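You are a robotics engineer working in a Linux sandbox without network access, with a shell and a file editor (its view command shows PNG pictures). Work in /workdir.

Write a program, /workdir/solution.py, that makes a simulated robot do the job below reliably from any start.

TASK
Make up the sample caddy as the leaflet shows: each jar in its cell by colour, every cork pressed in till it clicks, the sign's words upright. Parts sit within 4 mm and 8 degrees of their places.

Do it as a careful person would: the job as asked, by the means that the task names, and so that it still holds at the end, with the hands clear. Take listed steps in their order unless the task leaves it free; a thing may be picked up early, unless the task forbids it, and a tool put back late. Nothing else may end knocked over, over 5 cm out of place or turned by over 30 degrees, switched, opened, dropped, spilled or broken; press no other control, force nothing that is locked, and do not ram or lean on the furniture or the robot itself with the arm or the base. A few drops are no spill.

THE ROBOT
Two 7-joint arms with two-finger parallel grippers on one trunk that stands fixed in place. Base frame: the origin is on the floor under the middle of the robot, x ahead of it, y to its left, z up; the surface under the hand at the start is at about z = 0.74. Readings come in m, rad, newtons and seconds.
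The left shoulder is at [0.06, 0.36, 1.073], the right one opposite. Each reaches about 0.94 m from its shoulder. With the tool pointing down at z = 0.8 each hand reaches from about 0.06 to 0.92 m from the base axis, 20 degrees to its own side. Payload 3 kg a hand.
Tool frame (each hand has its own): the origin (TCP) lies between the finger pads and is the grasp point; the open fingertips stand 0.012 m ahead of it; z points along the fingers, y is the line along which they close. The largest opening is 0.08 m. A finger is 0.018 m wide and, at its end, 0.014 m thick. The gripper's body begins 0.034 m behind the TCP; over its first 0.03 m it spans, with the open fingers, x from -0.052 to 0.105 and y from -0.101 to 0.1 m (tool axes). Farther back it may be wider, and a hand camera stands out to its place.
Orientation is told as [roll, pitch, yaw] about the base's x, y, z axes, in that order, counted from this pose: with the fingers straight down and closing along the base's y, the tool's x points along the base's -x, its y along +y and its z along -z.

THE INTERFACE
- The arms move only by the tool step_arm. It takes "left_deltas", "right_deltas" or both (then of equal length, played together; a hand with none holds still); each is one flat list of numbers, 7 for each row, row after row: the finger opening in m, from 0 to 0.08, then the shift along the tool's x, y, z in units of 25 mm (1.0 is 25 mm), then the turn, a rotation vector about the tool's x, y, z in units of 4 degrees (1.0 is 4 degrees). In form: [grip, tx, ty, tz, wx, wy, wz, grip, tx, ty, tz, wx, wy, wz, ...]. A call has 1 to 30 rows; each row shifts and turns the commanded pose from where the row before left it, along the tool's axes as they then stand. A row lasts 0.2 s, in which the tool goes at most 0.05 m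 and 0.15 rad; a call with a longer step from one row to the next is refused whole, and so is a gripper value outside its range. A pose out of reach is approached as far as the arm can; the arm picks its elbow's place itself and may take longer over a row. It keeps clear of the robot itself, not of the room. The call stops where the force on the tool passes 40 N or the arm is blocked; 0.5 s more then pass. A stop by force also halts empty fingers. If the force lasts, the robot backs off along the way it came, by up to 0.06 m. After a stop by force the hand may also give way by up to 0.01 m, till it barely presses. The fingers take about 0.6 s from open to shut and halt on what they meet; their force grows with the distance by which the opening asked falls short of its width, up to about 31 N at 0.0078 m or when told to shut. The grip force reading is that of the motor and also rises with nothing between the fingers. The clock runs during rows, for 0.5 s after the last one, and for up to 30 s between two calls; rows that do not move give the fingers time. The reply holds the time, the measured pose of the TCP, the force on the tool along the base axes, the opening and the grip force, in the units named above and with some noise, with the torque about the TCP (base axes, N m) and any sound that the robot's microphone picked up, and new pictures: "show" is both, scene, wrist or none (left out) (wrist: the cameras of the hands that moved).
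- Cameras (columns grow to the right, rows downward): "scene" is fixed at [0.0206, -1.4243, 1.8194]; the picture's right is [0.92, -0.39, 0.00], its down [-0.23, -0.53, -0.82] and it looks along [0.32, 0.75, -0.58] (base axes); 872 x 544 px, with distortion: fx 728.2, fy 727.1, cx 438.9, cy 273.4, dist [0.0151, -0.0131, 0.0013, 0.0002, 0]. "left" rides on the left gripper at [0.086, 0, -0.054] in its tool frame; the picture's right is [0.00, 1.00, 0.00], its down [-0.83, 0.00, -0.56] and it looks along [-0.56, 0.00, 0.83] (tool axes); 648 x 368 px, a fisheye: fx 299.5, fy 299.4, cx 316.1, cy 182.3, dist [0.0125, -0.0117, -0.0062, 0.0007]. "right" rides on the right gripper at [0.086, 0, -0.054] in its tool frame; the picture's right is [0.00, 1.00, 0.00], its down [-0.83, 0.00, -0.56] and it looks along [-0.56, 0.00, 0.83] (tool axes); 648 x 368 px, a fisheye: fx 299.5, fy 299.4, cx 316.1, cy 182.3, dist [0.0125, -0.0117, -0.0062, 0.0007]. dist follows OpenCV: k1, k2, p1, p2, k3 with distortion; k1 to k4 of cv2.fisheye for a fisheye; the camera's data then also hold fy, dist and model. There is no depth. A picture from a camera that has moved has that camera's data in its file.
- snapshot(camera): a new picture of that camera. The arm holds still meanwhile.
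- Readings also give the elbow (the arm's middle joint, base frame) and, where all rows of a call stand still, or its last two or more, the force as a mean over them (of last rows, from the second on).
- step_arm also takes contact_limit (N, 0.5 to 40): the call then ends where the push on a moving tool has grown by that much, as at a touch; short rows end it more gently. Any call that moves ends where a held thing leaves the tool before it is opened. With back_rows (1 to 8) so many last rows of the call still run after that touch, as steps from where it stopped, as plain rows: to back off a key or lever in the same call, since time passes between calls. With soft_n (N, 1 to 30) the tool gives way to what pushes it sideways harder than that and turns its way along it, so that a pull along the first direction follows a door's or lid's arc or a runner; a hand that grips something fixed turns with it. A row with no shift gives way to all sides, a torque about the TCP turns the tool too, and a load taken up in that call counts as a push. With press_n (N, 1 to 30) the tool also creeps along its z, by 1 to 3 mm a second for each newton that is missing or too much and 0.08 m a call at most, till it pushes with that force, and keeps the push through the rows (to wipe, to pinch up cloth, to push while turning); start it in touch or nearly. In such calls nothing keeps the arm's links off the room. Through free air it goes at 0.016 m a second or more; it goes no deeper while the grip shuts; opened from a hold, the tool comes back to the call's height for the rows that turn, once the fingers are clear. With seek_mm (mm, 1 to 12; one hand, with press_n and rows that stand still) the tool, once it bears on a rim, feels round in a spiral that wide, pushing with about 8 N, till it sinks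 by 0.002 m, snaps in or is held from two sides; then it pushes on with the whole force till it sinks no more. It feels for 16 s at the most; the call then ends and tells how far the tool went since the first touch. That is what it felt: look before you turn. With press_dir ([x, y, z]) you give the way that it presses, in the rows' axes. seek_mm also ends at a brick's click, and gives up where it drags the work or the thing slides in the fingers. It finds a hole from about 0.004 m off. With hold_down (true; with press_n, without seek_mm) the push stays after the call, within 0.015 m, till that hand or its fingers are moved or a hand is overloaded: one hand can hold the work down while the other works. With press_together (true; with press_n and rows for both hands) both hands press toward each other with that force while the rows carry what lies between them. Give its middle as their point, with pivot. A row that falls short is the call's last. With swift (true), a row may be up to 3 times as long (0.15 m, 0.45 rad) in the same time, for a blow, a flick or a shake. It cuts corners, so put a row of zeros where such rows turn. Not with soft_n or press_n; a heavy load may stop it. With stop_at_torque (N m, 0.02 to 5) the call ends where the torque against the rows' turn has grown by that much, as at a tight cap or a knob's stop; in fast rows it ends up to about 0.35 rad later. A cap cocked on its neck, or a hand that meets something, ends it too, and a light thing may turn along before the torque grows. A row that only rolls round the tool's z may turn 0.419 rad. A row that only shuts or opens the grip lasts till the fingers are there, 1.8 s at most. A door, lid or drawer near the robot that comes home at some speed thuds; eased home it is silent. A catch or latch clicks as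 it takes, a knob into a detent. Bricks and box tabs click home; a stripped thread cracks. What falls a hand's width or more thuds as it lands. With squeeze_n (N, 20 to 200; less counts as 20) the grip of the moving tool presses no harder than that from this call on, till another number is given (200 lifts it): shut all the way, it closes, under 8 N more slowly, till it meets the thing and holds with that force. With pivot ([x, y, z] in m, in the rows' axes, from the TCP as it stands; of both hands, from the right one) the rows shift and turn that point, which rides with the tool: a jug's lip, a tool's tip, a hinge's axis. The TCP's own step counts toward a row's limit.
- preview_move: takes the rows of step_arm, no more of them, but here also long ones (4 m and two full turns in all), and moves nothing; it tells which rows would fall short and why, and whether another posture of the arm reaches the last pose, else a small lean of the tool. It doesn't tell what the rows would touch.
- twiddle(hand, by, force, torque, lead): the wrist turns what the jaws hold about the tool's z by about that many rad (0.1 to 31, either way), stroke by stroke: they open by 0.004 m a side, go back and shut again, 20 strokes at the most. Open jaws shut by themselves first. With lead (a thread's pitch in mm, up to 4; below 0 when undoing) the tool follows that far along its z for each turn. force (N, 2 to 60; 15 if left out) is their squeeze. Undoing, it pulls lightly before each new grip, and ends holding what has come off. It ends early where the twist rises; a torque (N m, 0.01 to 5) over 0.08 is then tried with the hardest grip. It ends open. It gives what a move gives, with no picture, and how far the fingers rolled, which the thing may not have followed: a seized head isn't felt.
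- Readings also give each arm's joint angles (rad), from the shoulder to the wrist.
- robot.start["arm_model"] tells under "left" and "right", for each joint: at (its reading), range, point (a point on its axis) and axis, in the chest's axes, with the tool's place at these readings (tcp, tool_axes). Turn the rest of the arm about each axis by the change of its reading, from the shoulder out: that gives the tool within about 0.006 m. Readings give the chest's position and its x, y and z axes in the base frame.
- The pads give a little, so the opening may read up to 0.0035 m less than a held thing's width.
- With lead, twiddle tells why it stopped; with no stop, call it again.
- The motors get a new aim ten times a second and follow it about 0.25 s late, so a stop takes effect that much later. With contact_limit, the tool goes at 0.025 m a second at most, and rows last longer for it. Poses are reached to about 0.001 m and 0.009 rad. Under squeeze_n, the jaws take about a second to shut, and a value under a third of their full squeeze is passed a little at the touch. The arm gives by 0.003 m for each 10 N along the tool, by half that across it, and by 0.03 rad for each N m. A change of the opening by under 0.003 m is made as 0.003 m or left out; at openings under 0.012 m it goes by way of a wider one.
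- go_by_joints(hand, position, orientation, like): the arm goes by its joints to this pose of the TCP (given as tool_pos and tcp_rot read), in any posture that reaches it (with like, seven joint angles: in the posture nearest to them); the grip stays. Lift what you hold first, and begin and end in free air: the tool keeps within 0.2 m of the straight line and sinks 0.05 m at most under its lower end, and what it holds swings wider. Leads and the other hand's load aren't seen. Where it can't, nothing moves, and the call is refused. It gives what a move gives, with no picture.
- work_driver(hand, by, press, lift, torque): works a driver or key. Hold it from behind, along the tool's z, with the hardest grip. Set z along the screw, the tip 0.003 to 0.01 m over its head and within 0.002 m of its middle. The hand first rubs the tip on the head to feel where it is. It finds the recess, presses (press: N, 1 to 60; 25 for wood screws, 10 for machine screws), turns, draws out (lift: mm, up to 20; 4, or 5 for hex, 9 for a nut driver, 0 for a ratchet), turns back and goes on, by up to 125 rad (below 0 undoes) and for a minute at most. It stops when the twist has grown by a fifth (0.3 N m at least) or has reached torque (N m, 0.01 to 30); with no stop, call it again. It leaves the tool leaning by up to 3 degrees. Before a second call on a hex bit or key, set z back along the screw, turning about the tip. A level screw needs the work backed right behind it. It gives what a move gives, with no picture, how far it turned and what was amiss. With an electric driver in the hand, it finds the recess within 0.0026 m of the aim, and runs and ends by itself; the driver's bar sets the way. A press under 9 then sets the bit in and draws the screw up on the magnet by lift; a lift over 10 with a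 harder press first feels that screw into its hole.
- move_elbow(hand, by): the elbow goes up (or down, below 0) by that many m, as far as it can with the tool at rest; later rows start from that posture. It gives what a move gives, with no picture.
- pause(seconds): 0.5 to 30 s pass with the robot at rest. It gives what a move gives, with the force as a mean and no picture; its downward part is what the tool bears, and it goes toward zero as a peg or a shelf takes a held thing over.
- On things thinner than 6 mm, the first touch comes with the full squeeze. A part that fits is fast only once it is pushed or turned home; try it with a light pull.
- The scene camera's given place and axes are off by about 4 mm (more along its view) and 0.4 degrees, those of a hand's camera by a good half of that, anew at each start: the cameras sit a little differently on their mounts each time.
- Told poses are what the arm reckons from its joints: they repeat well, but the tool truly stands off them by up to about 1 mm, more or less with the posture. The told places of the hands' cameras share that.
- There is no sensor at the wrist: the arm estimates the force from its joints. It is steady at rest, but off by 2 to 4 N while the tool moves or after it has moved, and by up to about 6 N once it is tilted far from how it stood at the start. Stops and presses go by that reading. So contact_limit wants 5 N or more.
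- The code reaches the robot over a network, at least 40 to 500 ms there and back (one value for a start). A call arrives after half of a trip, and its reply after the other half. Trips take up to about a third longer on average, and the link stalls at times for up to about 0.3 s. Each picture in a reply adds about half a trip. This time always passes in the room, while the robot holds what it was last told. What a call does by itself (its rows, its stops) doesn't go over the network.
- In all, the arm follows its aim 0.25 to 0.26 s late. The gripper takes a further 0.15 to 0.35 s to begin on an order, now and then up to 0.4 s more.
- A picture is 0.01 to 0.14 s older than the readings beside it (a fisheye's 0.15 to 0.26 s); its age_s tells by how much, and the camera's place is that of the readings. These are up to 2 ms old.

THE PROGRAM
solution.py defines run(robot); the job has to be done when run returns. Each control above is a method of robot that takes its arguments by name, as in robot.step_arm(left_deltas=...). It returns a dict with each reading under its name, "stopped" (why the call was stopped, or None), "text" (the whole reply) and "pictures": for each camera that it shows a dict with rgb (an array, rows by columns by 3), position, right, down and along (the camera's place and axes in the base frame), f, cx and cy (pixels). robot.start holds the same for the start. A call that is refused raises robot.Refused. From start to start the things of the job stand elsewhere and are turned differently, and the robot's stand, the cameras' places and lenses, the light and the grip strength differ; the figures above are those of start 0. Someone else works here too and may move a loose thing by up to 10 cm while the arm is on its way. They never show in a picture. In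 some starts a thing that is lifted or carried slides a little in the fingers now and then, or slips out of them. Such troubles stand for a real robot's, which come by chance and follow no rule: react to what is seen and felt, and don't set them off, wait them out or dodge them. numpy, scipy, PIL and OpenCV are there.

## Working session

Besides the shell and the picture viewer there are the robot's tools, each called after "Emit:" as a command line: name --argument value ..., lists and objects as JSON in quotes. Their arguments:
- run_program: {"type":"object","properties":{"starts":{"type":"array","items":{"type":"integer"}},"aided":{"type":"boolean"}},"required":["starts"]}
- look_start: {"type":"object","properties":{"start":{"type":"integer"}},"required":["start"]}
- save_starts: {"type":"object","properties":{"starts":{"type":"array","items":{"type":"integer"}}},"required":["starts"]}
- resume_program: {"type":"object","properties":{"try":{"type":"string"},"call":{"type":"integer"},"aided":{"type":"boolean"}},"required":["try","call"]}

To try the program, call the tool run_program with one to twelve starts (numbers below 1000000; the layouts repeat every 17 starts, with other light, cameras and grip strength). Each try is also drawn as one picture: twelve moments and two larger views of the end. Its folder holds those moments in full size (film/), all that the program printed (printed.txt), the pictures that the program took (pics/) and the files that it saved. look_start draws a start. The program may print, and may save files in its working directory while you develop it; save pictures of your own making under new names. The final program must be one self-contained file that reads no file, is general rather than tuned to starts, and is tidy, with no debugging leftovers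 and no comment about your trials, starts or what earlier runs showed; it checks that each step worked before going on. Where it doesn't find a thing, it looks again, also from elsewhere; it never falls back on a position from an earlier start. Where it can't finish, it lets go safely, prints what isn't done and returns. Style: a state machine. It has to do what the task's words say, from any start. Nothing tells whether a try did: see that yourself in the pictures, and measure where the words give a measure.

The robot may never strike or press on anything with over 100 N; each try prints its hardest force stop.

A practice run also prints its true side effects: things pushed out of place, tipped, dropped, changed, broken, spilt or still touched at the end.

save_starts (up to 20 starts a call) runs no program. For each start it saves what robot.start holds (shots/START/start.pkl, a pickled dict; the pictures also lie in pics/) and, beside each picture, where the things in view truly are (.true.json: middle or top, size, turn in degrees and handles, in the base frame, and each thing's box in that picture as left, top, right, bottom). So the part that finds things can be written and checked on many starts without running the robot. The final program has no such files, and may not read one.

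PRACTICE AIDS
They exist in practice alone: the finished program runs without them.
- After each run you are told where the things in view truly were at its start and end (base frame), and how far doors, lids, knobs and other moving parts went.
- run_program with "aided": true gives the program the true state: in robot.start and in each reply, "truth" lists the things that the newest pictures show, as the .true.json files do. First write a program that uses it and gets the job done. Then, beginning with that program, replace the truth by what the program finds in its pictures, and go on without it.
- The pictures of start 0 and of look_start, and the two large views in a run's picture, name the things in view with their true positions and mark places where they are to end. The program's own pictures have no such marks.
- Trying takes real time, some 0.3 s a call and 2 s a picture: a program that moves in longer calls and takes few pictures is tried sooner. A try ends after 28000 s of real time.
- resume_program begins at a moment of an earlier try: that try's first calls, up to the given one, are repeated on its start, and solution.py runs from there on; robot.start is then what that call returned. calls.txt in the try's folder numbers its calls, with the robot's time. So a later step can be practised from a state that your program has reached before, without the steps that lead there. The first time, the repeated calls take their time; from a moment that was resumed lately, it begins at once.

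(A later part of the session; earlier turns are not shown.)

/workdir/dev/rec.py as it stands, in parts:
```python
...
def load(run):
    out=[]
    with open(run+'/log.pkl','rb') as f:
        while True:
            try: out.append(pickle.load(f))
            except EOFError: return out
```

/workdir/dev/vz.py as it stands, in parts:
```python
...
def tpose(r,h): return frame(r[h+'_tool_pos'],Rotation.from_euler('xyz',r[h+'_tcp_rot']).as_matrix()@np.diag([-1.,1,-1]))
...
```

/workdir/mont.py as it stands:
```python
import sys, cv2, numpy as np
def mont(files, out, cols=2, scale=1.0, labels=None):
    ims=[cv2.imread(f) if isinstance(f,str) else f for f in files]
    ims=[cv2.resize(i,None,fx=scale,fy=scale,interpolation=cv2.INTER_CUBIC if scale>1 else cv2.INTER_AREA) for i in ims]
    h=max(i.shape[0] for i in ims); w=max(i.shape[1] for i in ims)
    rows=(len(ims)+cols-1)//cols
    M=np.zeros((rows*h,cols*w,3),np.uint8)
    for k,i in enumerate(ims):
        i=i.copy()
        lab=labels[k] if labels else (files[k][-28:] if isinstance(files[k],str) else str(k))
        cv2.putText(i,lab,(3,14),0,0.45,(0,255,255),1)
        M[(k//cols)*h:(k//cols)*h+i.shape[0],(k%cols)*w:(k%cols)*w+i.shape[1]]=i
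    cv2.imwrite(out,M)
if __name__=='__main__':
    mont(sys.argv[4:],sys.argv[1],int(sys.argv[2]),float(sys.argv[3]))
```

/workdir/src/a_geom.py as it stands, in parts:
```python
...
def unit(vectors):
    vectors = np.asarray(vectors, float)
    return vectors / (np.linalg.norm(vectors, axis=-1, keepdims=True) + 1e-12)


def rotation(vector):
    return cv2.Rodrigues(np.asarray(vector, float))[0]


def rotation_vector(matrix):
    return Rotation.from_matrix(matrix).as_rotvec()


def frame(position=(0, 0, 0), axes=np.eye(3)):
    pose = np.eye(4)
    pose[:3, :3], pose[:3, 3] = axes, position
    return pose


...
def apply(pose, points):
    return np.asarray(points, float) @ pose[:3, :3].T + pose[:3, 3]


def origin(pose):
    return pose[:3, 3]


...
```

```bash
cd /workdir && cat > dev/armfit.py <<'E'
exec(open('/workdir/dev/vz.py').read())
import pickle
D=[]
for run in sorted(glob.glob('/workdir/runs/011_*')):
    L=load(run); s=L[0][2]
    prev=s
    for l in L[1:]:
        r=l[2]
        if 'refused' in r or 'left_joint angles' not in r: continue
        for h in ('left','right'):
            k=l[1].get(h+'_deltas')
            if k and not r['stopped'] and 'press_n' not in l[1]:
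                D.append(dict(run=run[-2:],h=h,model=s['arm_model'][h],q0=np.array(prev[h+'_joint angles']),q1=np.array(r[h+'_joint angles']),P0=tpose(prev,h),P1=tpose(r,h),rows=np.reshape(k,(-1,7)),e1=np.array(r[h+'_elbow']),chest=np.array(r['chest position']),dt=r['time_s']-prev['time_s'],text=r['text'][-200:]))
        prev=r
pickle.dump(D,open('/tmp/arm.pkl','wb')); print(len(D))
E
python3 dev/armfit.py; cat > /tmp/j2.py <<'E'
exec(open('/workdir/dev/vz.py').read())
import pickle
D=pickle.load(open('/tmp/arm.pkl','rb'))
def fk(m,q,chest):
    T=frame(chest); pts=[];axs=[]
    for p,a,d in zip(np.array(m['point']),np.array(m['axis']),q-np.array(m['at'])):
        pts.append(apply(T,p)); axs.append(T[:3,:3]@a)
        R=rotation(unit(a)*d); T=T@frame(p-R@p,R)
    return T@frame(m['tcp'],np.array(m['tool_axes']).T),np.array(pts),np.array(axs)
def jac(T,pts,axs): return np.vstack([np.cross(axs,origin(T)-pts).T,axs.T])
if __name__=='__main__':
  errs=[];ee=[]
  for d in D[::10]:
    T,pts,axs=fk(d['model'],d['q1'],d['chest'])
    errs.append(np.r_[origin(T)-origin(d['P1']),rotation_vector(T[:3,:3]@d['P1'][:3,:3].T)]); ee.append(pts[3]-d['e1'])
  print(np.abs(errs).max(0),np.abs(ee).max(0))
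  # null-space share of small moves
  for d in D:
    n=len(d['rows']); dq=d['q1']-d['q0']
    if n>=8 and d['run']=='11':
        q=d['q0'].copy(); T0=fk(d['model'],q,d['chest'])[0]; P=T0
        for w in d['rows']:
          for k in range(2):
            Pk=P@frame(w[1:4]*.025*(k+1)/2,rotation(np.radians(w[4:]*4)*(k+1)/2))
            for it in range(2):
                T,pts,axs=fk(d['model'],q,d['chest']); e=np.r_[origin(Pk)-origin(T),rotation_vector(Pk[:3,:3]@T[:3,:3].T)]
                q+=np.linalg.pinv(jac(T,pts,axs))@e
          P=Pk
        print(d['h'][0],n,d['q0'].round(2),d['q1'].round(2),(q-d['q1']).round(2))
E
python3 /tmp/j2.py
```

```text
1629
[0.0014 0.0012 0.0012 0.0025 0.0031 0.0033] [0.0009 0.0009 0.001 ]
l 8 [ 0.15 -0.15  0.11  2.2   0.02  1.09  0.26] [ 0.26 -0.01  0.23  2.24  0.11  1.1   0.42] [-0.  0. -0. -0.  0.  0.  0.]
r 8 [ 0.17 -0.03  0.08  2.28  0.    0.89  0.24] [-0.01 -0.16 -0.12  2.42 -0.05  1.1  -0.1 ] [ 0.  0. -0. -0.  0.  0.  0.]
l 8 [ 0.26 -0.01  0.23  2.24  0.11  1.1   0.42] [ 0.23  0.62  0.16  1.33 -0.02  1.39  0.36] [ 0. -0.  0. -0. -0.  0.  0.]
r 8 [-0.01 -0.16 -0.12  2.42 -0.05  1.1  -0.1 ] [-0.01  0.48 -0.1   1.56  0.02  1.32 -0.11] [ 0. -0. -0. -0.  0.  0. -0.]
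l 10 [ 0.23  0.62  0.16  1.33 -0.02  1.39  0.36] [-0.08  0.47  0.03  1.56 -0.02  1.32 -0.05] [-0.  0.  0. -0. -0.  0.  0.]
r 10 [-0.01  0.48 -0.1   1.56  0.02  1.32 -0.11] [0.28 0.59 0.04 1.37 0.04 1.38 0.3 ] [ 0.   -0.   -0.    0.01  0.   -0.   -0.  ]
l 8 [-0.08  0.47  0.03  1.56 -0.02  1.32 -0.05] [-0.1  -0.17  0.01  2.42 -0.02  1.1  -0.08] [-0.  0.  0. -0.  0. -0. -0.]
r 8 [0.28 0.59 0.04 1.37 0.04 1.38 0.3 ] [ 0.34 -0.03  0.11  2.27  0.1   1.09  0.39] [ 0.01  0.   -0.01  0.   -0.   -0.   -0.  ]
l 10 [-0.1  -0.17  0.01  2.42 -0.02  1.1  -0.08] [ 0.05 -0.6  -0.12  2.78 -0.08  0.96 -1.04] [-0.    0.    0.    0.    0.   -0.   -0.01]
r 27 [ 0.34 -0.03  0.11  2.26  0.1   1.1   0.39] [ 0.24  0.92  0.37  1.25 -0.34  1.03 -2.39] [-0.01  0.    0.01 -0.   -0.02 -0.    0.  ]
r 26 [ 0.25  0.97  0.36  1.3  -0.37  0.95 -2.37] [ 0.61  0.38  0.19  2.48 -0.22  0.3  -0.58] [ 0.01 -0.   -0.   -0.   -0.    0.01  0.02]
r 11 [ 0.56  0.24  0.26  2.5  -0.15  0.41 -0.62] [ 0.35  0.24  0.43  2.34 -0.18  0.59 -1.7 ] [ 0.01 -0.   -0.01  0.    0.01  0.   -0.01]
r 13 [ 0.35  0.24  0.43  2.34 -0.18  0.59 -1.7 ] [ 0.51  0.25  0.26  2.31 -0.1   0.6  -0.46] [ 0.02 -0.   -0.01  0.   -0.01 -0.    0.01]
r 14 [ 0.51  0.25  0.26  2.31 -0.1   0.6  -0.46] [ 0.68  0.23  0.07  2.32 -0.02  0.59  0.95] [ 0.01  0.   -0.01 -0.    0.    0.   -0.  ]
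r 12 [ 0.68  0.23  0.07  2.32 -0.02  0.59  0.95] [ 0.36 -0.64 -0.43  2.76 -0.3   1.   -0.87] [-0.02  0.01  0.02  0.    0.01 -0.01 -0.  ]
l 15 [ 0.05 -0.6  -0.12  2.78 -0.08  0.96 -1.04] [ 0.61  0.22  0.17  2.35 -0.07  0.58 -1.78] [ 0.01 -0.   -0.    0.    0.   -0.01  0.  ]
l 13 [ 0.61  0.22  0.17  2.35 -0.07  0.58 -1.78] [ 0.75  0.23  0.03  2.32 -0.01  0.59 -0.52] [ 0.02  0.   -0.02 -0.    0.01  0.   -0.01]
l 14 [ 0.75  0.23  0.03  2.32 -0.01  0.59 -0.52] [ 0.95  0.23 -0.19  2.33  0.08  0.59  0.88] [-0.02 -0.    0.02 -0.   -0.01  0.    0.01]
l 12 [ 0.95  0.23 -0.19  2.33  0.08  0.59  0.88] [ 0.56 -0.72 -0.63  2.76 -0.46  1.05 -0.74] [-0.  0.  0.  0. -0. -0. -0.]
r 12 [ 0.36 -0.64 -0.43  2.77 -0.3   1.   -0.87] [ 0.49  0.69 -0.35  1.57  0.28  0.92  0.04] [-0.   -0.    0.    0.    0.01  0.   -0.  ]
r 15 [ 0.49  0.69 -0.35  1.57  0.28  0.92  0.04] [ 0.24  0.76 -0.06  1.55  0.05  0.83 -1.4 ] [-0.    0.    0.   -0.   -0.01  0.    0.  ]
r 15 [ 0.27  0.62 -0.06  1.8   0.06  0.72 -1.4 ] [ 0.34  0.98 -0.3   0.94  0.26  1.25  0.08] [ 0.02  0.   -0.03  0.01  0.02 -0.   -0.01]
r 16 [ 0.34  0.98 -0.3   0.94  0.26  1.25  0.08] [-0.09  0.99  0.14  1.02  0.44  1.18 -1.76] [-0.01  0.    0.02  0.   -0.02 -0.    0.  ]
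r 14 [-0.06  1.02  0.16  1.01  0.43  1.14 -1.74] [ 0.19 -0.09  0.43  2.43  0.83  0.64 -1.58] [-0.01 -0.    0.01  0.   -0.    0.   -0.  ]
l 11 [ 0.56 -0.71 -0.62  2.76 -0.46  1.04 -0.74] [ 1.29 -0.46 -0.58  2.6   0.09  0.62 -0.83] [ 0.    0.   -0.   -0.01  0.    0.    0.  ]
l 10 [ 1.68 -0.2  -1.06  2.47  0.5   0.52 -1.37] [ 0.56 -0.72 -0.63  2.76 -0.46  1.04 -0.74] [ 0. -0. -0. -0. -0.  0.  0.]
r 16 [ 0.16 -0.24  0.38  2.43  0.78  0.81 -1.55] [ 0.21  0.81 -0.02  1.32  0.02  1.02  0.18] [-0.    0.    0.    0.    0.   -0.01 -0.  ]
r 15 [ 0.21  0.81 -0.02  1.32  0.02  1.02  0.18] [ 0.01  0.91  0.24  1.29 -0.24  0.97 -1.27] [ 0.   -0.   -0.   -0.    0.    0.01 -0.  ]
r 16 [ 0.02  0.98  0.23  1.28 -0.25  0.91 -1.27] [ 0.36  0.34  0.42  2.31 -0.28  0.53 -0.57] [ 0.    0.   -0.01 -0.    0.   -0.    0.  ]
r 10 [ 0.34  0.33  0.44  2.32 -0.27  0.54 -0.59] [ 0.44  0.19  0.36  2.34 -0.12  0.62  0.18] [-0. -0. -0.  0. -0. -0.  0.]
r 12 [ 0.44  0.19  0.36  2.34 -0.12  0.62  0.18] [ 0.16  0.53  0.06  1.8  -0.04  0.81  0.24] [ 0.    0.    0.   -0.01  0.    0.01  0.  ]
r 15 [ 0.16  0.53  0.06  1.8  -0.04  0.81  0.24] [-0.09  0.65  0.33  1.78 -0.29  0.76 -1.18] [-0.    0.    0.    0.   -0.   -0.01 -0.  ]
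r 17 [-0.07  0.73  0.3   1.77 -0.31  0.7  -1.17] [ 0.56  0.35  0.26  2.25 -0.17  0.56  0.94] [-0.   -0.    0.    0.   -0.   -0.    0.01]
r 8 [ 0.57  0.35  0.25  2.26 -0.16  0.55  0.94] [ 0.44  0.24  0.39  2.27 -0.15  0.65  0.24] [-0. -0.  0.  0.  0. -0. -0.]
r 13 [ 0.44  0.24  0.39  2.27 -0.15  0.65  0.24] [ 0.13  0.65  0.09  1.59 -0.07  0.9   0.24] [-0.   -0.    0.    0.   -0.   -0.01  0.  ]
r 15 [ 0.13  0.65  0.09  1.59 -0.07  0.9   0.24] [-0.09  0.78  0.35  1.57 -0.32  0.85 -1.19] [-0.    0.    0.01 -0.01 -0.    0.01 -0.  ]
r 17 [-0.07  0.84  0.32  1.56 -0.34  0.8  -1.18] [ 0.46  0.27  0.29  2.38 -0.16  0.5   0.88] [-0.01  0.    0.    0.   -0.01 -0.    0.01]
r 8 [ 0.46  0.27  0.29  2.38 -0.15  0.5   0.87] [ 0.35  0.15  0.41  2.4  -0.1   0.6   0.14] [-0.    0.    0.   -0.   -0.    0.01  0.  ]
r 11 [ 0.35  0.15  0.41  2.4  -0.1   0.6   0.14] [ 0.04 -0.6  -0.1   2.78 -0.07  0.96 -1.05] [-0.01  0.    0.01  0.    0.01 -0.01 -0.01]
l 10 [ 0.56 -0.72 -0.62  2.76 -0.46  1.04 -0.74] [ 1.68 -0.21 -1.04  2.47  0.49  0.52 -1.36] [ 0.01 -0.   -0.02 -0.    0.    0.   -0.  ]
r 11 [ 0.04 -0.6  -0.1   2.78 -0.07  0.96 -1.05] [ 0.65 -0.39  0.07  2.58  0.52  0.69 -1.13] [-0.01  0.    0.01  0.    0.01  0.01 -0.01]
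r 10 [ 0.7  -0.08 -0.07  2.43  0.78  0.61 -1.56] [ 0.08 -0.6  -0.14  2.78 -0.1   0.96 -1.03] [ 0. -0. -0. -0. -0.  0.  0.]
l 11 [ 2.14 -0.59 -2.42  2.02 -0.1   0.77 -1.84] [ 2.29 -0.5  -2.46  2.07 -0.47  0.73 -0.4 ] [ 0.3   0.08 -0.31  0.01  0.23 -0.05 -0.15]
l 11 [ 2.19 -0.66 -2.4   1.9  -0.31  0.95 -0.88] [ 2.3  -0.5  -2.48  2.06 -0.46  0.72  0.36] [ 0.17  0.05 -0.18  0.01  0.14 -0.03 -0.09]
l 9 [ 2.18 -0.64 -2.38  1.9  -0.32  0.96 -0.86] [ 2.3   0.8  -2.36  2.74  0.59  1.11 -1.58] [-0.02  0.01  0.01 -0.    0.02  0.01 -0.02]
```

```bash
cd /workdir && grep -n -B9 -A3 'slipped' runs/011_start13/log.txt | cut -c1-230; grep -h 'see_load' runs/011_*/log.txt | awk '{print}' | cut -c1-170 | awk -F'slid' '{split($2,a,/[\[\] ]+/); if (a[2]^2+a[3]^2+a[4]^2>6 || a[5]^2+a[6]^2+a[7]^2>9) print}'
```

```text
283-[143 309.4 c14] == take blue jar
284-[144 313.9 c14]   play l 17 L  [746.4 415.7 867.7] err [0.0 0.0 0.0] [0.25 0.13 -0.32] w 80.1 F [-0.7, 0.3, -0.4] 
285-[144 313.9 c14]     round [0.73 0.45 0.42] [748.0 421.1 748.7] tilt 0.1 yaw 0.0
286-[144 313.9 c14]     settle 0.73 [748.4 420.7 748.0] tilt 0.0 yaw 0.0 moved [0.4 -0.4 0.0]
287-[144 313.9 c14]   see_round blue jar True [748.4 420.7 748.0] tilt 0.0 yaw 0.0  | vs truth [-0.6 0.7 0.0] tilt 0 yaw 52.0
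288-[145 315.5 c14]   play l 1   [748.2 420.9 836.7] err [-0.2 0.2 0.2] [0.37 0.20 -0.32] w 59.1 F [-0.7, -1.1, -1.3] 
289-[146 317.3 c14]   play l 4  {'contact_limit': 9} [748.5 420.5 806.4] err [0.1 -0.2 -0.1] [0.37 0.20 -0.32] w 59.1 F [-0.8, -2.6, -2.6] 
290-[147 319.3 c14]   play l 1   [748.8 420.5 807.1] err [0.4 -0.2 0.6] [0.28 0.28 -0.32] w 30.9 F [-0.1, -2.5, 0.2] 
291-[147 319.3 c14] == insert blue jar
292:[148 321.3 c14] TROUBLE the blue jar has slipped out of the fingers
293-[148 321.3 c14] == recover blue jar
294-[149 324.0 c14]   play l 6  {'contact_limit': 25} [709.2 352.1 954.2] err [0.0 -0.6 0.2] [-0.04 0.04 -0.11] w 0.0 F [-1.1, -0.3, -2.4] 
295-[149 324.0 c14] == find blue jar
--
334-[166 361.5 c16] == take orange jar
335-[167 366.0 c16]   play l 17 L  [685.4 341.0 867.2] err [0.0 0.0 0.0] [-0.02 0.24 -0.32] w 80.1 F [-1.2, -0.8, -2.4] 
336-[167 366.0 c17]     round [0.70 0.46 0.35] [686.5 345.2 749.5] tilt 0.2 yaw 0.0
337-[167 366.0 c17]     settle 0.70 [687.3 344.8 748.0] tilt 0.0 yaw 0.0 moved [0.8 -0.5 0.0]
338-[167 366.0 c17]   see_round orange jar True [687.3 344.8 748.0] tilt 0.0 yaw 0.0  | vs truth [-0.7 0.8 0.0] tilt 0 yaw -94.0
339-[168 367.6 c17]   play l 1   [686.9 345.0 836.9] err [-0.4 0.2 0.4] [0.24 0.08 -0.32] w 59.1 F [-1.8, -1.6, -2.6] 
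340-[169 369.4 c17]   play l 4  {'contact_limit': 9} [686.7 344.8 806.3] err [-0.6 0.0 -0.2] [0.24 0.08 -0.32] w 59.1 F [-1.6, -1.3, -1.8] 
341-[170 370.9 c17]   play l 1   [687.0 344.9 807.4] err [-0.3 0.1 0.9] [0.24 0.08 -0.32] w 30.6 F [-1.4, -1.7, 0.4] 
342-[170 370.9 c17] == insert orange jar
343:[171 372.6 c17] TROUBLE the orange jar has slipped out of the fingers
344-[171 372.6 c17] == recover orange jar
345-[172 375.3 c17]   play l 6  {'contact_limit': 25} [676.0 325.2 955.2] err [0.3 -0.4 0.4] [-0.00 0.00 -0.11] w 0.0 F [-1.8, -0.1, -2.9] 
346-[172 375.3 c17] == find orange jar
--
774-[325 761.6 c109]     cork 0.46 [736.6 -153.8 757.2] tilt 66.7 yaw -0.1
775-[325 761.6 c109]     cork 0.45 [833.9 -282.6 751.0] tilt 14.2 yaw -134.9
776-[325 761.6 c109] TROUBLE the cork of the purple jar is not found
777-[325 761.6 c109] == recover cork of the purple jar
778-[325 761.6 c109] == find cork of the purple jar
779-[326 777.0 c110]   play l 9 L  [519.1 120.4 999.0] err [-0.9 0.4 -1.0] [-0.14 0.01 -0.08] w 2.4 F [-0.8, -0.6, -2.5]  | vs truth [-0.0 -0.1 -0.5] tilt 42 yaw 35.0
780-[326 777.0 c110]   play r 9 L  [521.4 -420.3 999.6] err [1.4 -0.3 -0.4] [0.11 0.33 0.46] w 80.1 F [1.5, 0.9, 1.8] 
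781-[327 779.3 c110]   play l 6 L  [719.6 120.8 999.0] err [-0.4 0.8 -1.0] [-0.11 -0.04 -0.08] w 2.4 F [0.0, -0.5, -3.0]  | vs truth [0.5 0.3 -0.5] tilt 42 yaw 35.0
782-[327 779.3 c110]   play r 6 L  [721.7 -418.6 999.2] err [0.0 0.0 0.0] [0.13 0.20 0.48] w 80.1 F [-0.5, 1.9, 1.0] 
783:[328 781.4 c110] TROUBLE the sign has slipped out of the fingers
784-[328 781.4 c110] == recover cork of the purple jar
785-[328 781.4 c110] == find cork of the purple jar
786-[329 784.9 c110]   play l 11 L  [520.1 119.3 999.8] err [0.1 -0.7 -0.2] [0.03 -0.05 -0.08] w 0.0 F [0.5, -0.3, -1.3] 
[ 84 192.5 c11]   see_load second short divider score 0.83 slid [-3.4 -0.6 3.4] [0.0 -0.8 0.1]  | vs truth [2.6 0.1 -1.2] tilt 0 yaw 180.0
[238 523.4 c34]   see_load cork of the yellow jar score 0.54 slid [-4.0 -0.9 4.2] [0.0 -4.9 0.0]  | vs truth [1.9 1.2 -1.4] tilt 2 yaw -178.0
[257 559.8 c36]   see_load cork of the green jar score 0.57 slid [1.0 -1.0 3.0] [0.0 1.5 -0.0] 
[274 587.1 c37]   see_load cork of the blue jar score 0.50 slid [-4.2 -0.8 5.0] [-0.0 -3.6 0.0]  | vs truth [3.3 2.2 -2.6] tilt 1 yaw -51.0
[ 89 244.4 c24]   see_load first short divider score 0.82 slid [-1.2 -0.8 -2.8] [-0.0 -2.2 -0.0]  | vs truth [1.1 -1.1 2.9] tilt 1 yaw -180.0
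[274 609.3 c57]   see_load cork of the green jar score 0.49 slid [-2.9 -0.9 -0.2] [0.0 -0.0 -0.0] 
[309 717.4 c86]   see_load cork of the blue jar score 0.60 slid [-2.4 -0.6 1.5] [0.0 -5.0 0.0]  | vs truth [2.5 1.7 -2.4] tilt 2 yaw -142.0
```

```bash
cd /workdir && for s in 0 5 9; do echo "--- $s"; grep -n -B12 -A1 'disagree' runs/011_start$s/log.txt | cut -c1-200 | head -32; done
```

```text
--- 0
36-[ 16  49.5 c7]   play r 12 L  [422.3 127.6 881.4] err [0.0 -0.9 -0.1] [-0.03 -0.11 0.00] w 79.9 F [0.2, -0.9, -0.3] 
37-[ 17  53.1 c7]   play r 13 L  [428.9 118.0 881.7] err [0.2 -0.5 0.2] [0.25 0.07 0.09] w 79.9 F [-1.6, 1.1, -1.1] 
38-[ 17  53.1 c7]     settle 0.61 [420.4 122.5 740.0] tilt 0.0 yaw -90.0 moved [0.4 2.5 0.0]
39-[ 17  53.1 c7]   see_caddy  | vs truth [1.4 0.5 0.0] tilt 0 yaw -90.0
40-[ 17  53.1 c8]     mount [0.23 2.32 -2.90] [0.04 -0.04 -0.02] [419.9 123.4 740.0] tilt 0.0 yaw -89.8
41-[ 18  56.8 c8]   play r 14   [400.4 -380.5 1020.7] err [0.4 -0.5 0.7] [0.21 0.14 -0.01] w 79.9 F [-0.6, -0.6, -0.8] 
42-[ 19  60.5 c8]   play l 14 L  [412.0 118.7 880.6] err [-0.3 -0.3 -0.9] [0.10 0.06 -0.00] w 79.9 F [0.1, 1.3, -1.4] 
43-[ 20  63.9 c8]   play l 12 L  [422.2 114.9 880.7] err [-0.0 0.1 -0.8] [-0.06 0.22 -0.00] w 79.9 F [-1.0, 0.4, -1.8] 
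44-[ 21  67.5 c8]   play l 13 L  [428.7 124.8 880.9] err [0.1 -0.1 -0.6] [0.02 -0.11 0.03] w 79.9 F [-0.5, -0.4, -0.8] 
45-[ 21  67.5 c8]     settle 0.55 [415.7 124.6 740.0] tilt 0.0 yaw -90.5 moved [-4.3 1.2 0.0]
46-[ 21  67.5 c8]   see_caddy  | vs truth [-3.3 2.6 0.0] tilt 0 yaw -90.0
47-[ 21  67.5 c8]     mount [0.53 -0.48 2.62] [-0.16 0.11 0.07] [416.0 124.3 740.0] tilt 0.0 yaw -90.3
48:[ 21  67.5 c8] TROUBLE the looks at the caddy disagree
49-[ 21  67.5 c8] == recover 
--
102-[ 34 118.8 c21]   play r 12 L  [420.5 131.8 881.9] err [0.1 -0.2 0.4] [0.20 0.07 0.00] w 79.9 F [-0.7, -2.2, -0.6] 
103-[ 35 122.4 c21]   play r 13 L  [427.4 121.6 882.1] err [0.6 -0.4 0.6] [0.11 0.27 0.20] w 79.9 F [-1.1, 1.3, -0.2] 
104-[ 35 122.4 c21]     settle 0.90 [420.0 123.3 740.0] tilt 0.0 yaw -89.8 moved [1.9 -0.2 0.0]
105-[ 35 122.4 c21]   see_caddy  | vs truth [1.0 1.3 0.0] tilt 0 yaw -90.0
106-[ 35 122.4 c22]     mount [0.26 2.30 -2.76] [0.03 -0.06 -0.04] [420.1 123.3 740.0] tilt 0.0 yaw -89.8
107-[ 36 126.5 c22]   play r 15   [401.1 -380.9 1019.4] err [1.1 -0.9 -0.6] [-0.04 0.16 0.33] w 79.9 F [-1.1, 1.8, 0.9] 
108-[ 37 130.1 c22]   play l 14 L  [412.0 116.9 880.5] err [0.0 0.0 0.0] [-0.07 -0.11 0.29] w 79.9 F [0.4, 1.2, -0.9] 
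109-[ 38 133.4 c22]   play l 12 L  [423.0 115.4 881.6] err [0.7 0.6 0.1] [0.14 -0.08 0.34] w 79.9 F [-0.7, 0.0, -1.4] 
110-[ 39 137.0 c22]   play l 13 L  [428.8 125.5 881.8] err [0.1 0.7 0.3] [-0.16 -0.09 0.20] w 79.9 F [-0.4, -0.4, -2.0] 
111-[ 39 137.0 c22]     settle 0.55 [415.5 124.4 740.0] tilt 0.0 yaw -90.5 moved [-4.6 1.1 0.0]
112-[ 39 137.0 c22]   see_caddy  | vs truth [-3.5 2.4 0.0] tilt 0 yaw -90.0
113-[ 39 137.0 c22]     mount [0.67 -0.58 2.55] [-0.17 0.07 0.05] [415.8 124.4 740.0] tilt 0.0 yaw -90.3
114:[ 39 137.0 c22] TROUBLE the looks at the caddy disagree
115-[ 39 137.0 c22] == recover 
--
193-[ 57 209.0 c42]   play r 12 L  [416.6 126.0 881.4] err [-0.3 0.0 -0.1] [0.00 0.00 0.00] w 79.9 F [0.0, -1.1, 0.5] 
194-[ 58 212.6 c42]   play r 13 L  [423.2 116.0 881.2] err [-0.1 0.1 -0.3] [0.11 -0.02 0.03] w 79.9 F [-0.6, -1.1, -0.1] 
--- 5
36-[ 16  47.3 c7]   play r 12 L  [432.7 9.1 881.1] err [0.4 0.6 -0.4] [0.21 0.12 -0.11] w 80.0 F [1.6, 1.4, 2.3] 
37-[ 17  50.8 c7]   play r 13 L  [438.8 -1.0 881.1] err [0.1 0.5 -0.4] [0.13 0.09 -0.08] w 80.0 F [1.2, 0.8, 0.1] 
38-[ 17  50.8 c7]     settle 0.66 [429.9 -1.5 740.0] tilt 0.0 yaw -89.5 moved [-0.1 -1.5 0.0]
39-[ 17  50.8 c7]   see_caddy  | vs truth [-1.1 -3.5 0.0] tilt 0 yaw -90.0
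40-[ 17  50.8 c7]     mount [-1.72 0.90 1.77] [-0.19 0.00 0.02] [431.7 1.0 740.0] tilt 0.0 yaw -89.7
41-[ 18  54.2 c7]   play r 12   [400.1 -379.8 1019.1] err [0.1 0.2 -0.9] [0.13 -0.01 -0.01] w 80.0 F [1.1, 0.9, 0.9] 
42-[ 19  57.8 c7]   play l 14 L  [423.4 -4.2 880.4] err [-0.7 -0.8 -1.1] [0.20 0.11 -0.23] w 80.0 F [-0.7, 1.0, 0.2] 
43-[ 20  61.1 c7]   play l 12 L  [433.5 -7.4 881.3] err [-0.5 0.1 -0.2] [-0.14 0.08 0.11] w 80.0 F [-0.4, 1.2, 0.1] 
44-[ 21  64.6 c8]   play l 13 L  [440.5 2.5 880.7] err [0.1 -0.0 -0.8] [-0.09 -0.13 -0.20] w 80.0 F [-1.2, 0.7, -1.3] 
45-[ 21  64.6 c8]     settle 0.59 [426.8 5.2 740.0] tilt 0.0 yaw -89.6 moved [-4.9 4.1 0.0]
46-[ 21  64.6 c8]   see_caddy  | vs truth [-4.2 3.2 0.0] tilt 0 yaw -90.0
47-[ 21  64.6 c8]     mount [-0.07 0.01 -1.52] [-0.21 0.13 0.09] [427.7 4.5 740.0] tilt 0.0 yaw -89.6
48:[ 21  64.6 c8] TROUBLE the looks at the caddy disagree
49-[ 21  64.6 c8] == recover 
--
75-[ 29  96.1 c15]   play r 12 L  [429.2 8.4 881.2] err [0.2 0.8 -0.3] [0.21 0.12 0.12] w 80.0 F [2.0, 0.8, -0.1] 
76-[ 30  99.6 c15]   play r 13 L  [435.1 -1.7 880.9] err [-0.3 0.8 -0.6] [0.13 0.09 0.20] w 80.0 F [1.7, 1.3, 0.0] 
77-[ 30  99.6 c15]     settle 0.89 [431.5 1.0 740.0] tilt 0.0 yaw -89.6 moved [4.8 1.9 0.0]
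78-[ 30  99.6 c15]   see_caddy  | vs truth [0.5 -1.0 0.0] tilt 0 yaw -90.0
79-[ 30  99.6 c15]     mount [-1.99 1.02 1.76] [-0.17 0.03 0.05] [431.6 1.0 740.0] tilt 0.0 yaw -89.7
80-[ 31 103.0 c15]   play r 12   [400.5 -379.5 1019.1] err [0.5 0.5 -0.9] [0.14 0.25 -0.13] w 80.0 F [0.7, 0.7, 0.6] 
81-[ 32 106.7 c15]   play l 14 L  [424.0 -3.7 879.5] err [0.0 0.0 0.0] [-0.14 0.25 -0.00] w 80.0 F [0.6, 0.6, -2.0] 
82-[ 33 110.0 c15]   play l 12 L  [434.5 -7.3 882.1] err [0.6 0.2 0.6] [-0.12 -0.21 0.00] w 80.0 F [-0.7, 2.2, -1.1] 
83-[ 34 113.5 c15]   play l 13 L  [440.5 2.6 882.7] err [0.2 0.1 1.2] [-0.13 0.09 -0.09] w 80.0 F [-0.5, 2.5, -0.2] 
84-[ 34 113.5 c15]     settle 0.58 [427.1 4.9 740.0] tilt 0.0 yaw -89.5 moved [-4.5 3.9 0.0]
85-[ 34 113.5 c15]   see_caddy  | vs truth [-3.9 2.9 0.0] tilt 0 yaw -90.0
86-[ 34 113.5 c15]     mount [0.78 1.29 -0.68] [-0.17 0.12 0.09] [429.1 3.3 740.0] tilt 0.0 yaw -89.7
87:[ 34 113.5 c15] TROUBLE the looks at the caddy disagree
88-[ 34 113.5 c15] == recover 
--- 9
29-[ 10  35.1 c7]   play r 5  {'contact_limit': 30} [688.2 -44.8 817.3] err [1.0 -0.3 -0.5] [-0.11 0.23 0.06] w 10.0 F [1.4, 1.4, -12.9]  | vs truth [2.3 -5.1 0.4] tilt 1 yaw -90.0
30-[ 11  39.4 c7]   play r 16   [369.7 -9.1 787.5] err [1.8 -0.6 -0.3] [-0.00 0.17 0.18] w 10.0 F [1.5, 1.1, -10.2]  | vs truth [2.7 -4.4 1.5] tilt 1 yaw -89.0
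31-[ 12  41.0 c7]   play r 2  {'contact_limit': 14} [369.4 -9.1 775.9] err [1.5 -0.6 1.1] [-0.11 -0.23 0.23] w 10.0 F [1.9, 0.5, -5.8]  | vs truth [2.5 -4.4 0.3] tilt 0 yaw -89.0
32-[ 13  43.4 c7]   play r 1   [368.2 -8.9 776.2] err [0.3 -0.4 1.4] [0.00 -0.52 0.12] w 50.0 F [1.7, 0.9, -0.2] 
33-[ 14  44.8 c7]   play r 2   [369.5 -8.9 834.1] err [1.4 -0.5 -0.7] [-0.00 0.29 0.18] w 50.0 F [1.9, 1.3, 0.0] 
34-[ 14  44.8 c7] == calibrate 
35-[ 15  48.1 c7]   play r 10 L  [423.7 4.0 881.3] err [1.3 -0.4 -0.2] [-0.31 0.04 0.06] w 80.1 F [0.1, 0.8, -0.7] 
36-[ 16  52.0 c7]   play r 12 L  [433.4 8.4 881.3] err [1.1 -0.1 -0.2] [0.03 0.11 -0.11] w 80.1 F [0.3, -0.3, -0.3] 
37-[ 17  56.2 c7]   play r 13 L  [440.5 -1.5 881.8] err [0.0 0.0 0.0] [0.17 -0.03 0.20] w 80.1 F [1.4, 0.6, -0.1] 
38-[ 17  56.2 c7]     settle 0.52 [430.4 -0.1 740.0] tilt 0.0 yaw -89.7 moved [0.4 -0.1 0.0]
39-[ 17  56.2 c7]   see_caddy  | vs truth [2.4 -4.1 0.0] tilt 0 yaw -89.0
40-[ 17  56.2 c7]     mount [1.03 1.83 2.71] [-0.05 0.12 0.06] [429.2 1.7 740.0] tilt 0.0 yaw -89.7
41:[ 17  56.2 c7] TROUBLE the looks at the caddy disagree
42-[ 17  56.2 c7] == recover 
--
61-[ 22  73.6 c13]     round [0.75 0.69 0.32] [851.5 246.1 741.3] tilt 2.5 yaw -0.0
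62-[ 22  73.6 c14]     round [0.73 0.61 0.35] [729.3 166.9 748.1] tilt 1.4 yaw 0.0
63-[ 22  73.6 c14]     round [0.71 0.60 0.31] [829.4 148.6 748.5] tilt 1.0 yaw -0.0
64-[ 22  73.6 c14] == bring_caddy 
65-[ 22  73.6 c14] == calibrate 
66-[ 23  83.9 c14]   play l 11   [400.3 379.8 1020.0] err [0.3 -0.2 0.0] [0.06 -0.10 -0.22] w 80.1 F [1.0, 0.5, -1.0] 
67-[ 24  89.9 c14]   play r 23 L  [419.0 9.6 880.9] err [-0.5 -0.2 -0.6] [0.06 0.10 0.00] w 80.1 F [1.6, -0.6, 0.2] 
68-[ 25  93.8 c14]   play r 12 L  [429.0 14.0 880.8] err [-0.4 0.1 -0.7] [-0.17 0.04 0.11] w 80.1 F [0.7, 0.2, 1.0] 
69-[ 26  97.9 c14]   play r 13 L  [435.4 3.5 880.8] err [-0.4 -0.3 -0.7] [0.13 0.09 0.09] w 80.1 F [1.6, 0.5, -0.4] 
70-[ 26  97.9 c15]     settle 0.55 [430.5 0.3 740.0] tilt 0.0 yaw -89.4 moved [3.4 -5.1 0.0]
71-[ 26  97.9 c15]   see_caddy  | vs truth [2.5 -3.7 0.0] tilt 0 yaw -89.0
72-[ 26  97.9 c15]     mount [0.74 1.35 2.47] [-0.12 0.06 0.03] [429.6 1.4 740.0] tilt 0.0 yaw -89.7
73:[ 26  97.9 c15] TROUBLE the looks at the caddy disagree
74-[ 26  97.9 c15] == recover 
--
93-[ 31 115.6 c20]     round [0.76 0.52 0.33] [845.0 243.3 749.6] tilt 0.7 yaw -0.0
94-[ 31 115.6 c20]     round [0.73 0.56 0.29] [729.7 166.2 748.9] tilt 0.4 yaw -0.0
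```

```bash
cd /workdir && grep -n -A42 '== insert long' runs/011_start2/log.txt | cut -c1-230 | head -60; for s in 0 4 5 9 11 13 16; do echo "--- $s"; grep -A22 '== insert long' runs/011_start$s/log.txt | grep -A12 'see_load' | grep -v settle | cut -c1-200 | sed '/== press/,$d' ; done
```

```text
82:[ 43 110.2 c10] == insert long divider
83-[ 44 114.3 c10]   play r 15 L  [423.9 115.3 851.1] err [0.0 1.6 0.3] [-0.00 0.00 -0.28] w 2.3 F [-1.0, 2.4, 0.5]  | vs truth [-1.1 -0.1 0.3] tilt 0 yaw -90.0
84-[ 44 114.3 c10]     settle 0.90 [429.5 98.4 740.0] tilt 0.0 yaw -90.4 moved [-1.9 1.1 0.0]
85-[ 44 114.3 c10]   see_caddy  | vs truth [-1.5 0.4 0.0] tilt 0 yaw -90.0
86-[ 44 114.3 c10]   see_load long divider score 0.82 slid [-0.6 0.5 0.0] [0.1 0.0 -0.2]  | vs truth [-1.6 0.5 0.3] tilt 0 yaw -90.0
87-[ 45 115.3 c10]   play r 1   [422.8 114.3 832.8] err [0.3 1.7 0.3] [-0.03 -0.06 0.07] w 2.3 F [-1.4, 2.3, 1.6]  | vs truth [-1.7 0.5 1.0] tilt 0 yaw -90.0
88-[ 46 116.1 c10]   play r 1   [423.1 114.5 828.0] err [0.0 0.0 0.0] [-0.06 -0.12 -0.09] w 2.3 F [-0.8, 2.4, 1.5]  | vs truth [-1.4 0.7 0.2] tilt 0 yaw -91.0
89-[ 47 116.9 c10]   play r 1   [421.7 113.9 823.3] err [-0.9 -0.3 -0.5] [-0.06 -0.12 -0.09] w 2.3 F [-0.8, 3.1, 1.2]  | vs truth [-0.8 1.1 0.5] tilt 0 yaw -91.0
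90-[ 47 116.9 c10]   > sink
91-[ 48 118.1 c10]   play r 4  {'contact_limit': 6} [422.3 113.9 820.0] err [-0.3 -0.3 -0.2] [-0.06 -0.12 -0.09] w 2.3 F [-0.5, 1.5, 0.9]  | vs truth [-1.2 2.1 0.2] tilt 3 yaw -91.0
92-[ 48 118.1 c10]     TEXT ['stopped in row 2 (right hand): TOUCH']
93-[ 49 122.7 c10]   play r 2  {'press_n': 10, 'seek_mm': 3} [422.3 116.4 805.0] err [0.0 0.0 0.0] [0.00 0.00 0.00] w 2.3 F [-0.5, 1.2, 1.7]  | vs truth [-1.2 3.1 -0.8] tilt 12 yaw -91.0
94-[ 49 122.7 c10]     TEXT ['the right tool went since the first touch: [-0.0001, 0.0018, -0.0105]', 'stopped in row 2 (right hand): it sank and bears again, or is held from two sides;']
95-[ 49 122.7 c10]   < sink 
96-[ 50 124.0 c10]   play r 1   [422.3 116.4 804.9] err [0.0 0.0 -0.1] [0.00 0.00 0.00] w 12.5 F [-0.5, 1.0, 1.9] 
97-[ 51 125.0 c10]   play r 2   [422.9 116.1 854.9] err [0.6 -0.3 -0.1] [0.00 -0.00 -0.00] w 12.5 F [-1.0, 1.9, 0.5] 
98-[ 51 125.0 c10] == press long divider
99-[ 51 125.0 c10]   > tamp
100-[ 52 126.0 c10]   play r 2   [422.2 114.9 841.6] err [0.1 0.4 0.6] [-0.11 0.00 0.11] w 12.5 F [-0.7, 1.4, 1.4] 
101-[ 53 127.0 c10]   play r 1   [422.1 114.9 841.6] err [0.0 0.4 0.6] [-0.11 0.00 0.11] w 0.0 F [-0.8, 1.4, 1.3] 
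102-[ 54 128.7 c10]   play r 4  {'contact_limit': 6} [422.8 114.6 822.2] err [0.7 0.1 0.2] [-0.11 0.00 0.11] w 0.0 F [-0.4, 2.1, 2.5] 
103-[ 54 128.7 c10]     TEXT ['stopped in row 3 (right hand): TOUCH']
104-[ 55 130.9 c10]   play r 8  {'press_n': 10} [422.7 114.9 821.8] err [0.6 0.4 -0.2] [-0.12 -0.23 0.11] w 0.0 F [-0.3, 0.9, 9.7] 
105-[ 56 131.9 c10]   play r 2   [421.7 113.9 867.6] err [0.0 0.0 0.0] [-0.11 0.00 0.11] w 0.0 F [-0.6, 1.7, 1.2] 
106-[ 56 131.9 c10]   < tamp 0.015799999999999925
107-[ 56 131.9 c10] TROUBLE the long divider is not home
108-[ 56 131.9 c10] == recover long divider
109-[ 57 134.5 c10]   play r 6  {'contact_limit': 25} [422.0 114.3 918.4] err [0.3 0.4 0.8] [-0.11 0.00 0.11] w 0.0 F [-1.7, 2.0, 0.5] 
110-[ 57 134.5 c10] == press long divider
111-[ 57 134.5 c10]   > tamp
112-[ 58 135.8 c10]   play r 3   [422.4 115.4 841.9] err [0.3 0.9 0.9] [-0.11 0.00 0.11] w 0.0 F [-0.3, 1.7, 1.4] 
113-[ 59 136.6 c10]   play r 1   [422.4 115.3 841.8] err [0.3 0.8 0.8] [-0.11 0.00 0.11] w 0.0 F [-0.3, 1.6, 1.3] 
114-[ 60 138.3 c10]   play r 4  {'contact_limit': 6} [423.2 115.4 822.1] err [1.1 0.9 0.1] [-0.11 0.00 0.11] w 0.0 F [-0.6, 2.1, 2.4] 
115-[ 60 138.3 c10]     TEXT ['stopped in row 3 (right hand): TOUCH']
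116-[ 61 140.6 c10]   play r 8  {'press_n': 10} [423.4 115.5 821.8] err [1.3 1.0 -0.2] [-0.00 -0.23 0.11] w 0.0 F [-0.5, 1.5, 10.4] 
117-[ 62 141.6 c10]   play r 2   [422.2 115.0 868.1] err [0.0 0.0 0.0] [-0.11 0.00 0.11] w 0.0 F [-0.3, 2.4, 0.4] 
118-[ 62 141.6 c10]   < tamp 0.015799999999999925
119-[ 62 141.6 c10] TROUBLE the long divider is not home
120-[ 62 141.6 c10] == recover long divider
121-[ 63 144.2 c10]   play r 6  {'contact_limit': 25} [422.8 114.9 918.0] err [0.6 -0.1 -0.1] [-0.11 0.00 0.11] w 0.0 F [-1.4, 2.5, 0.8] 
122-[ 63 144.2 c10] == press long divider
123-[ 63 144.2 c10]   > tamp
124-[ 64 145.4 c10]   play r 3   [422.6 114.6 841.2] err [0.5 0.1 0.2] [-0.11 0.00 0.11] w 0.0 F [-1.3, 1.2, 1.3] 
--- 0
--- 4
[ 52 136.1 c9]   see_load long divider score 0.81 slid [0.3 -1.5 -0.1] [0.0 -0.2 -0.0]  | vs truth [0.7 -0.7 0.4] tilt 0 yaw -90.0
[ 53 137.2 c9]   play r 1   [423.5 17.4 832.9] err [-0.3 1.5 0.6] [0.00 -0.11 0.09] w 2.3 F [0.4, 1.0, 0.9]  | vs truth [1.0 0.4 0.3] tilt 0 yaw -90.0
[ 54 138.0 c9]   play r 1   [424.6 16.1 827.2] err [0.4 1.0 0.3] [-0.18 0.17 -0.20] w 2.3 F [0.6, 0.7, 0.5]  | vs truth [1.0 -0.0 0.6] tilt 0 yaw -90.0
[ 55 138.9 c9]   play r 1   [423.5 16.4 823.1] err [0.1 0.9 -0.2] [-0.01 0.04 0.14] w 2.3 F [-0.1, -0.2, -0.5]  | vs truth [1.0 -0.6 0.5] tilt 0 yaw -89.0
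[ 55 138.9 c9]   > sink
[ 56 141.2 c9]   play r 4  {'contact_limit': 6} [423.6 16.4 791.1] err [0.2 0.9 -0.0] [-0.06 0.16 -0.09] w 2.3 F [0.1, 1.2, 0.5]  | vs truth [1.1 -0.6 0.5] tilt 0 yaw -90.0
[ 56 141.2 c9]     TEXT ['stopped in row 4 (right hand): TOUCH']
[ 56 141.2 c9]   < sink 
[ 57 142.5 c9]   play r 1   [423.6 16.4 791.0] err [0.2 0.9 -0.1] [-0.06 0.16 -0.09] w 12.2 F [0.3, 1.3, -0.3] 
[ 58 143.7 c9]   play r 2   [423.3 15.8 841.3] err [-0.1 0.3 0.2] [-0.06 0.16 -0.09] w 12.2 F [0.2, 0.5, 0.3] 
--- 5
[ 70 210.4 c24]   see_load long divider score 0.81 slid [0.8 -1.2 -0.1] [-0.0 -0.1 -0.0]  | vs truth [1.0 -1.1 0.2] tilt 0 yaw -90.0
[ 71 211.4 c24]   play r 1   [423.7 17.0 832.3] err [0.7 -0.1 -0.6] [0.06 0.37 -0.55] w 2.2 F [1.6, 1.1, 0.4]  | vs truth [0.8 -1.3 0.4] tilt 0 yaw -90.0
[ 72 212.2 c24]   play r 1   [422.3 17.5 828.2] err [0.1 0.3 -0.3] [0.12 -0.01 -0.25] w 2.2 F [1.4, 0.8, 0.7]  | vs truth [1.6 -0.8 0.3] tilt 0 yaw -89.0
[ 73 212.9 c24]   play r 1   [422.7 17.0 824.1] err [-0.2 0.2 -0.2] [0.11 0.19 -0.52] w 2.2 F [0.7, 1.4, 0.5]  | vs truth [0.8 -1.3 0.2] tilt 0 yaw -90.0
[ 73 212.9 c24]   > sink
[ 74 215.3 c24]   play r 4  {'contact_limit': 6} [423.1 17.0 791.2] err [0.2 0.2 0.1] [0.11 0.19 -0.47] w 2.2 F [0.6, 1.8, 1.5]  | vs truth [1.2 -1.3 0.3] tilt 0 yaw -90.0
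[ 74 215.3 c24]     TEXT ['stopped in row 4 (right hand): TOUCH']
[ 74 215.3 c24]   < sink 
[ 75 216.5 c24]   play r 1   [423.1 17.0 791.2] err [0.2 0.2 0.1] [0.11 0.19 -0.47] w 12.3 F [0.6, 1.9, 1.1] 
[ 76 217.5 c24]   play r 2   [423.0 16.2 841.0] err [0.1 -0.6 -0.1] [0.11 0.13 -0.47] w 12.3 F [0.7, 1.3, -0.4] 
--- 9
--- 11
[ 52 154.4 c9]   see_load long divider score 0.83 slid [0.1 -0.4 -0.1] [-0.0 -0.0 0.1]  | vs truth [0.0 -1.2 0.3] tilt 0 yaw -90.0
[ 53 156.0 c9]   play r 1   [422.8 15.6 831.6] err [0.0 0.0 0.0] [0.00 -0.17 0.16] w 2.2 F [0.1, -0.3, 1.8]  | vs truth [0.2 -0.5 -0.1] tilt 0 yaw -90.0
[ 54 157.1 c9]   play r 1   [422.5 15.0 827.2] err [0.0 -0.0 0.5] [0.00 -0.17 0.16] w 2.2 F [0.5, 0.2, 1.0]  | vs truth [-0.1 -1.1 0.5] tilt 0 yaw -90.0
[ 55 158.3 c9]   play r 1   [422.6 15.3 822.5] err [0.1 0.3 0.3] [0.00 -0.17 0.05] w 2.2 F [0.4, 0.3, 1.2]  | vs truth [0.0 -0.8 -0.2] tilt 0 yaw -90.0
[ 55 158.3 c9]   > sink
[ 56 160.0 c9]   play r 4  {'contact_limit': 6} [422.4 15.3 813.8] err [-0.1 0.3 0.2] [0.00 -0.17 0.16] w 2.2 F [1.0, 0.2, 0.6]  | vs truth [-0.2 -0.8 0.1] tilt 0 yaw -90.0
[ 56 160.0 c9]     TEXT ['stopped in row 3 (right hand): TOUCH']
[ 57 168.4 c9]   play r 2  {'press_n': 10, 'seek_mm': 3} [422.8 16.0 789.8] err [0.0 0.0 0.0] [0.00 0.00 0.00] w 2.2 F [0.1, 0.9, 1.0]  | vs truth [0.2 -1.1 0.1] tilt 0 yaw -90.0
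[ 57 168.4 c9]     TEXT ['the right tool went since the first touch: [0.0001, 0.0007, 0.0]', 'stopped in row 2 (right hand): it sank and bears again, or is held from two sides;']
[ 57 168.4 c9]   < sink 
[ 58 170.0 c9]   play r 1   [422.7 16.0 789.8] err [-0.1 0.0 0.0] [-0.00 0.06 -0.11] w 12.3 F [-0.5, 1.0, 1.1] 
[ 59 171.4 c9]   play r 2   [422.4 15.2 839.4] err [-0.4 -0.8 -0.4] [-0.00 0.06 -0.11] w 12.3 F [-0.4, 0.7, 0.7] 
--- 13
[ 44 115.3 c9]   see_load long divider score 0.85 slid [-0.5 -0.6 0.1] [-0.1 -0.5 0.3]  | vs truth [0.6 -0.4 0.1] tilt 0 yaw -90.0
[ 45 116.3 c9]   play r 1   [422.4 -164.6 833.2] err [-0.0 0.5 0.4] [-0.05 -0.06 -0.03] w 2.4 F [0.2, 1.1, -0.2]  | vs truth [0.0 -0.3 0.4] tilt 1 yaw -90.0
[ 46 117.2 c9]   play r 1   [422.5 -164.7 827.3] err [0.0 0.9 -0.2] [-0.05 0.06 -0.03] w 2.4 F [-0.6, 1.3, -0.3]  | vs truth [0.1 -0.4 0.5] tilt 1 yaw -90.0
[ 47 118.0 c9]   play r 1   [422.8 -165.0 824.1] err [0.4 0.9 0.1] [-0.05 0.06 -0.14] w 2.4 F [-1.1, 2.1, 1.0]  | vs truth [0.4 -0.7 0.3] tilt 1 yaw -90.0
[ 47 118.0 c9]   > sink
[ 48 119.2 c9]   play r 4  {'contact_limit': 6} [422.3 -164.8 819.0] err [-0.1 1.1 0.0] [-0.05 0.06 -0.03] w 2.4 F [0.8, 1.7, -0.1]  | vs truth [-0.1 -0.5 0.2] tilt 1 yaw -90.0
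[ 48 119.2 c9]     TEXT ['stopped in row 2 (right hand): TOUCH']
[ 49 123.2 c9]   play r 2  {'press_n': 10, 'seek_mm': 3} [422.1 -163.4 791.4] err [0.0 0.0 0.0] [0.00 0.00 0.00] w 2.4 F [0.1, 0.2, 0.7]  | vs truth [0.7 0.1 0.6] tilt 0 yaw -90.0
[ 49 123.2 c9]     TEXT ['the right tool went since the first touch: [-0.0005, 0.0012, -0.0271]', 'stopped in row 2 (right hand): it sank and bears again, or is held from two sides;']
[ 49 123.2 c9]   < sink 
[ 50 124.4 c9]   play r 1   [422.1 -163.4 791.4] err [0.0 0.0 0.0] [0.00 0.00 0.00] w 12.3 F [0.3, 0.7, 0.6] 
[ 51 125.6 c9]   play r 2   [422.0 -163.8 841.2] err [-0.1 -0.4 -0.2] [0.11 0.00 -0.11] w 12.3 F [-1.4, 0.3, 0.7] 
--- 16
[ 51 129.5 c9]   see_load long divider score 0.76 slid [0.5 -0.9 -0.1] [-0.1 0.2 0.0]  | vs truth [0.4 0.4 -0.4] tilt 0 yaw -90.0
[ 52 130.4 c9]   play r 1   [448.3 105.9 833.9] err [-0.6 0.3 -1.2] [-0.15 -0.13 -0.17] w 2.3 F [0.2, -0.5, -0.7]  | vs truth [1.2 0.8 0.3] tilt 0 yaw -91.0
[ 53 131.2 c9]   play r 1   [449.5 106.2 828.3] err [0.0 0.4 -1.4] [-0.15 -0.13 -0.17] w 2.3 F [1.4, 1.1, 0.6]  | vs truth [1.4 0.1 -0.3] tilt 0 yaw -91.0
[ 54 131.9 c9]   play r 1   [448.9 106.5 825.0] err [0.0 0.7 -1.0] [-0.15 -0.13 -0.17] w 2.3 F [0.4, -0.1, 0.0]  | vs truth [0.8 0.4 0.4] tilt 0 yaw -91.0
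[ 54 131.9 c9]   > sink
[ 55 133.1 c9]   play r 4  {'contact_limit': 6} [448.5 106.3 819.4] err [-0.4 0.5 0.1] [-0.15 -0.01 -0.17] w 2.3 F [-0.3, 0.4, 0.1]  | vs truth [1.4 1.2 -0.2] tilt 3 yaw -91.0
[ 55 133.1 c9]     TEXT ['stopped in row 2 (right hand): TOUCH']
[ 56 142.2 c9]   play r 2  {'press_n': 10, 'seek_mm': 3} [449.6 106.1 791.4] err [0.0 0.0 0.0] [0.00 0.00 0.00] w 2.3 F [-0.6, -1.4, 2.4]  | vs truth [1.5 0.5 -0.1] tilt 0 yaw -90.0
[ 56 142.2 c9]     TEXT ['the right tool went since the first touch: [0.0001, -0.0008, -0.0036]', 'stopped in row 2 (right hand): it sank and bears again, or is held from two sides;']
[ 56 142.2 c9]   < sink 
[ 57 143.4 c9]   play r 1   [450.0 106.9 791.2] err [0.4 0.8 -0.2] [0.00 0.00 0.00] w 12.3 F [1.1, 0.2, 0.8] 
[ 58 144.5 c9]   play r 2   [449.7 106.8 841.0] err [0.1 0.7 -0.4] [-0.00 0.00 -0.11] w 12.3 F [-0.5, 0.1, -0.2] 
```

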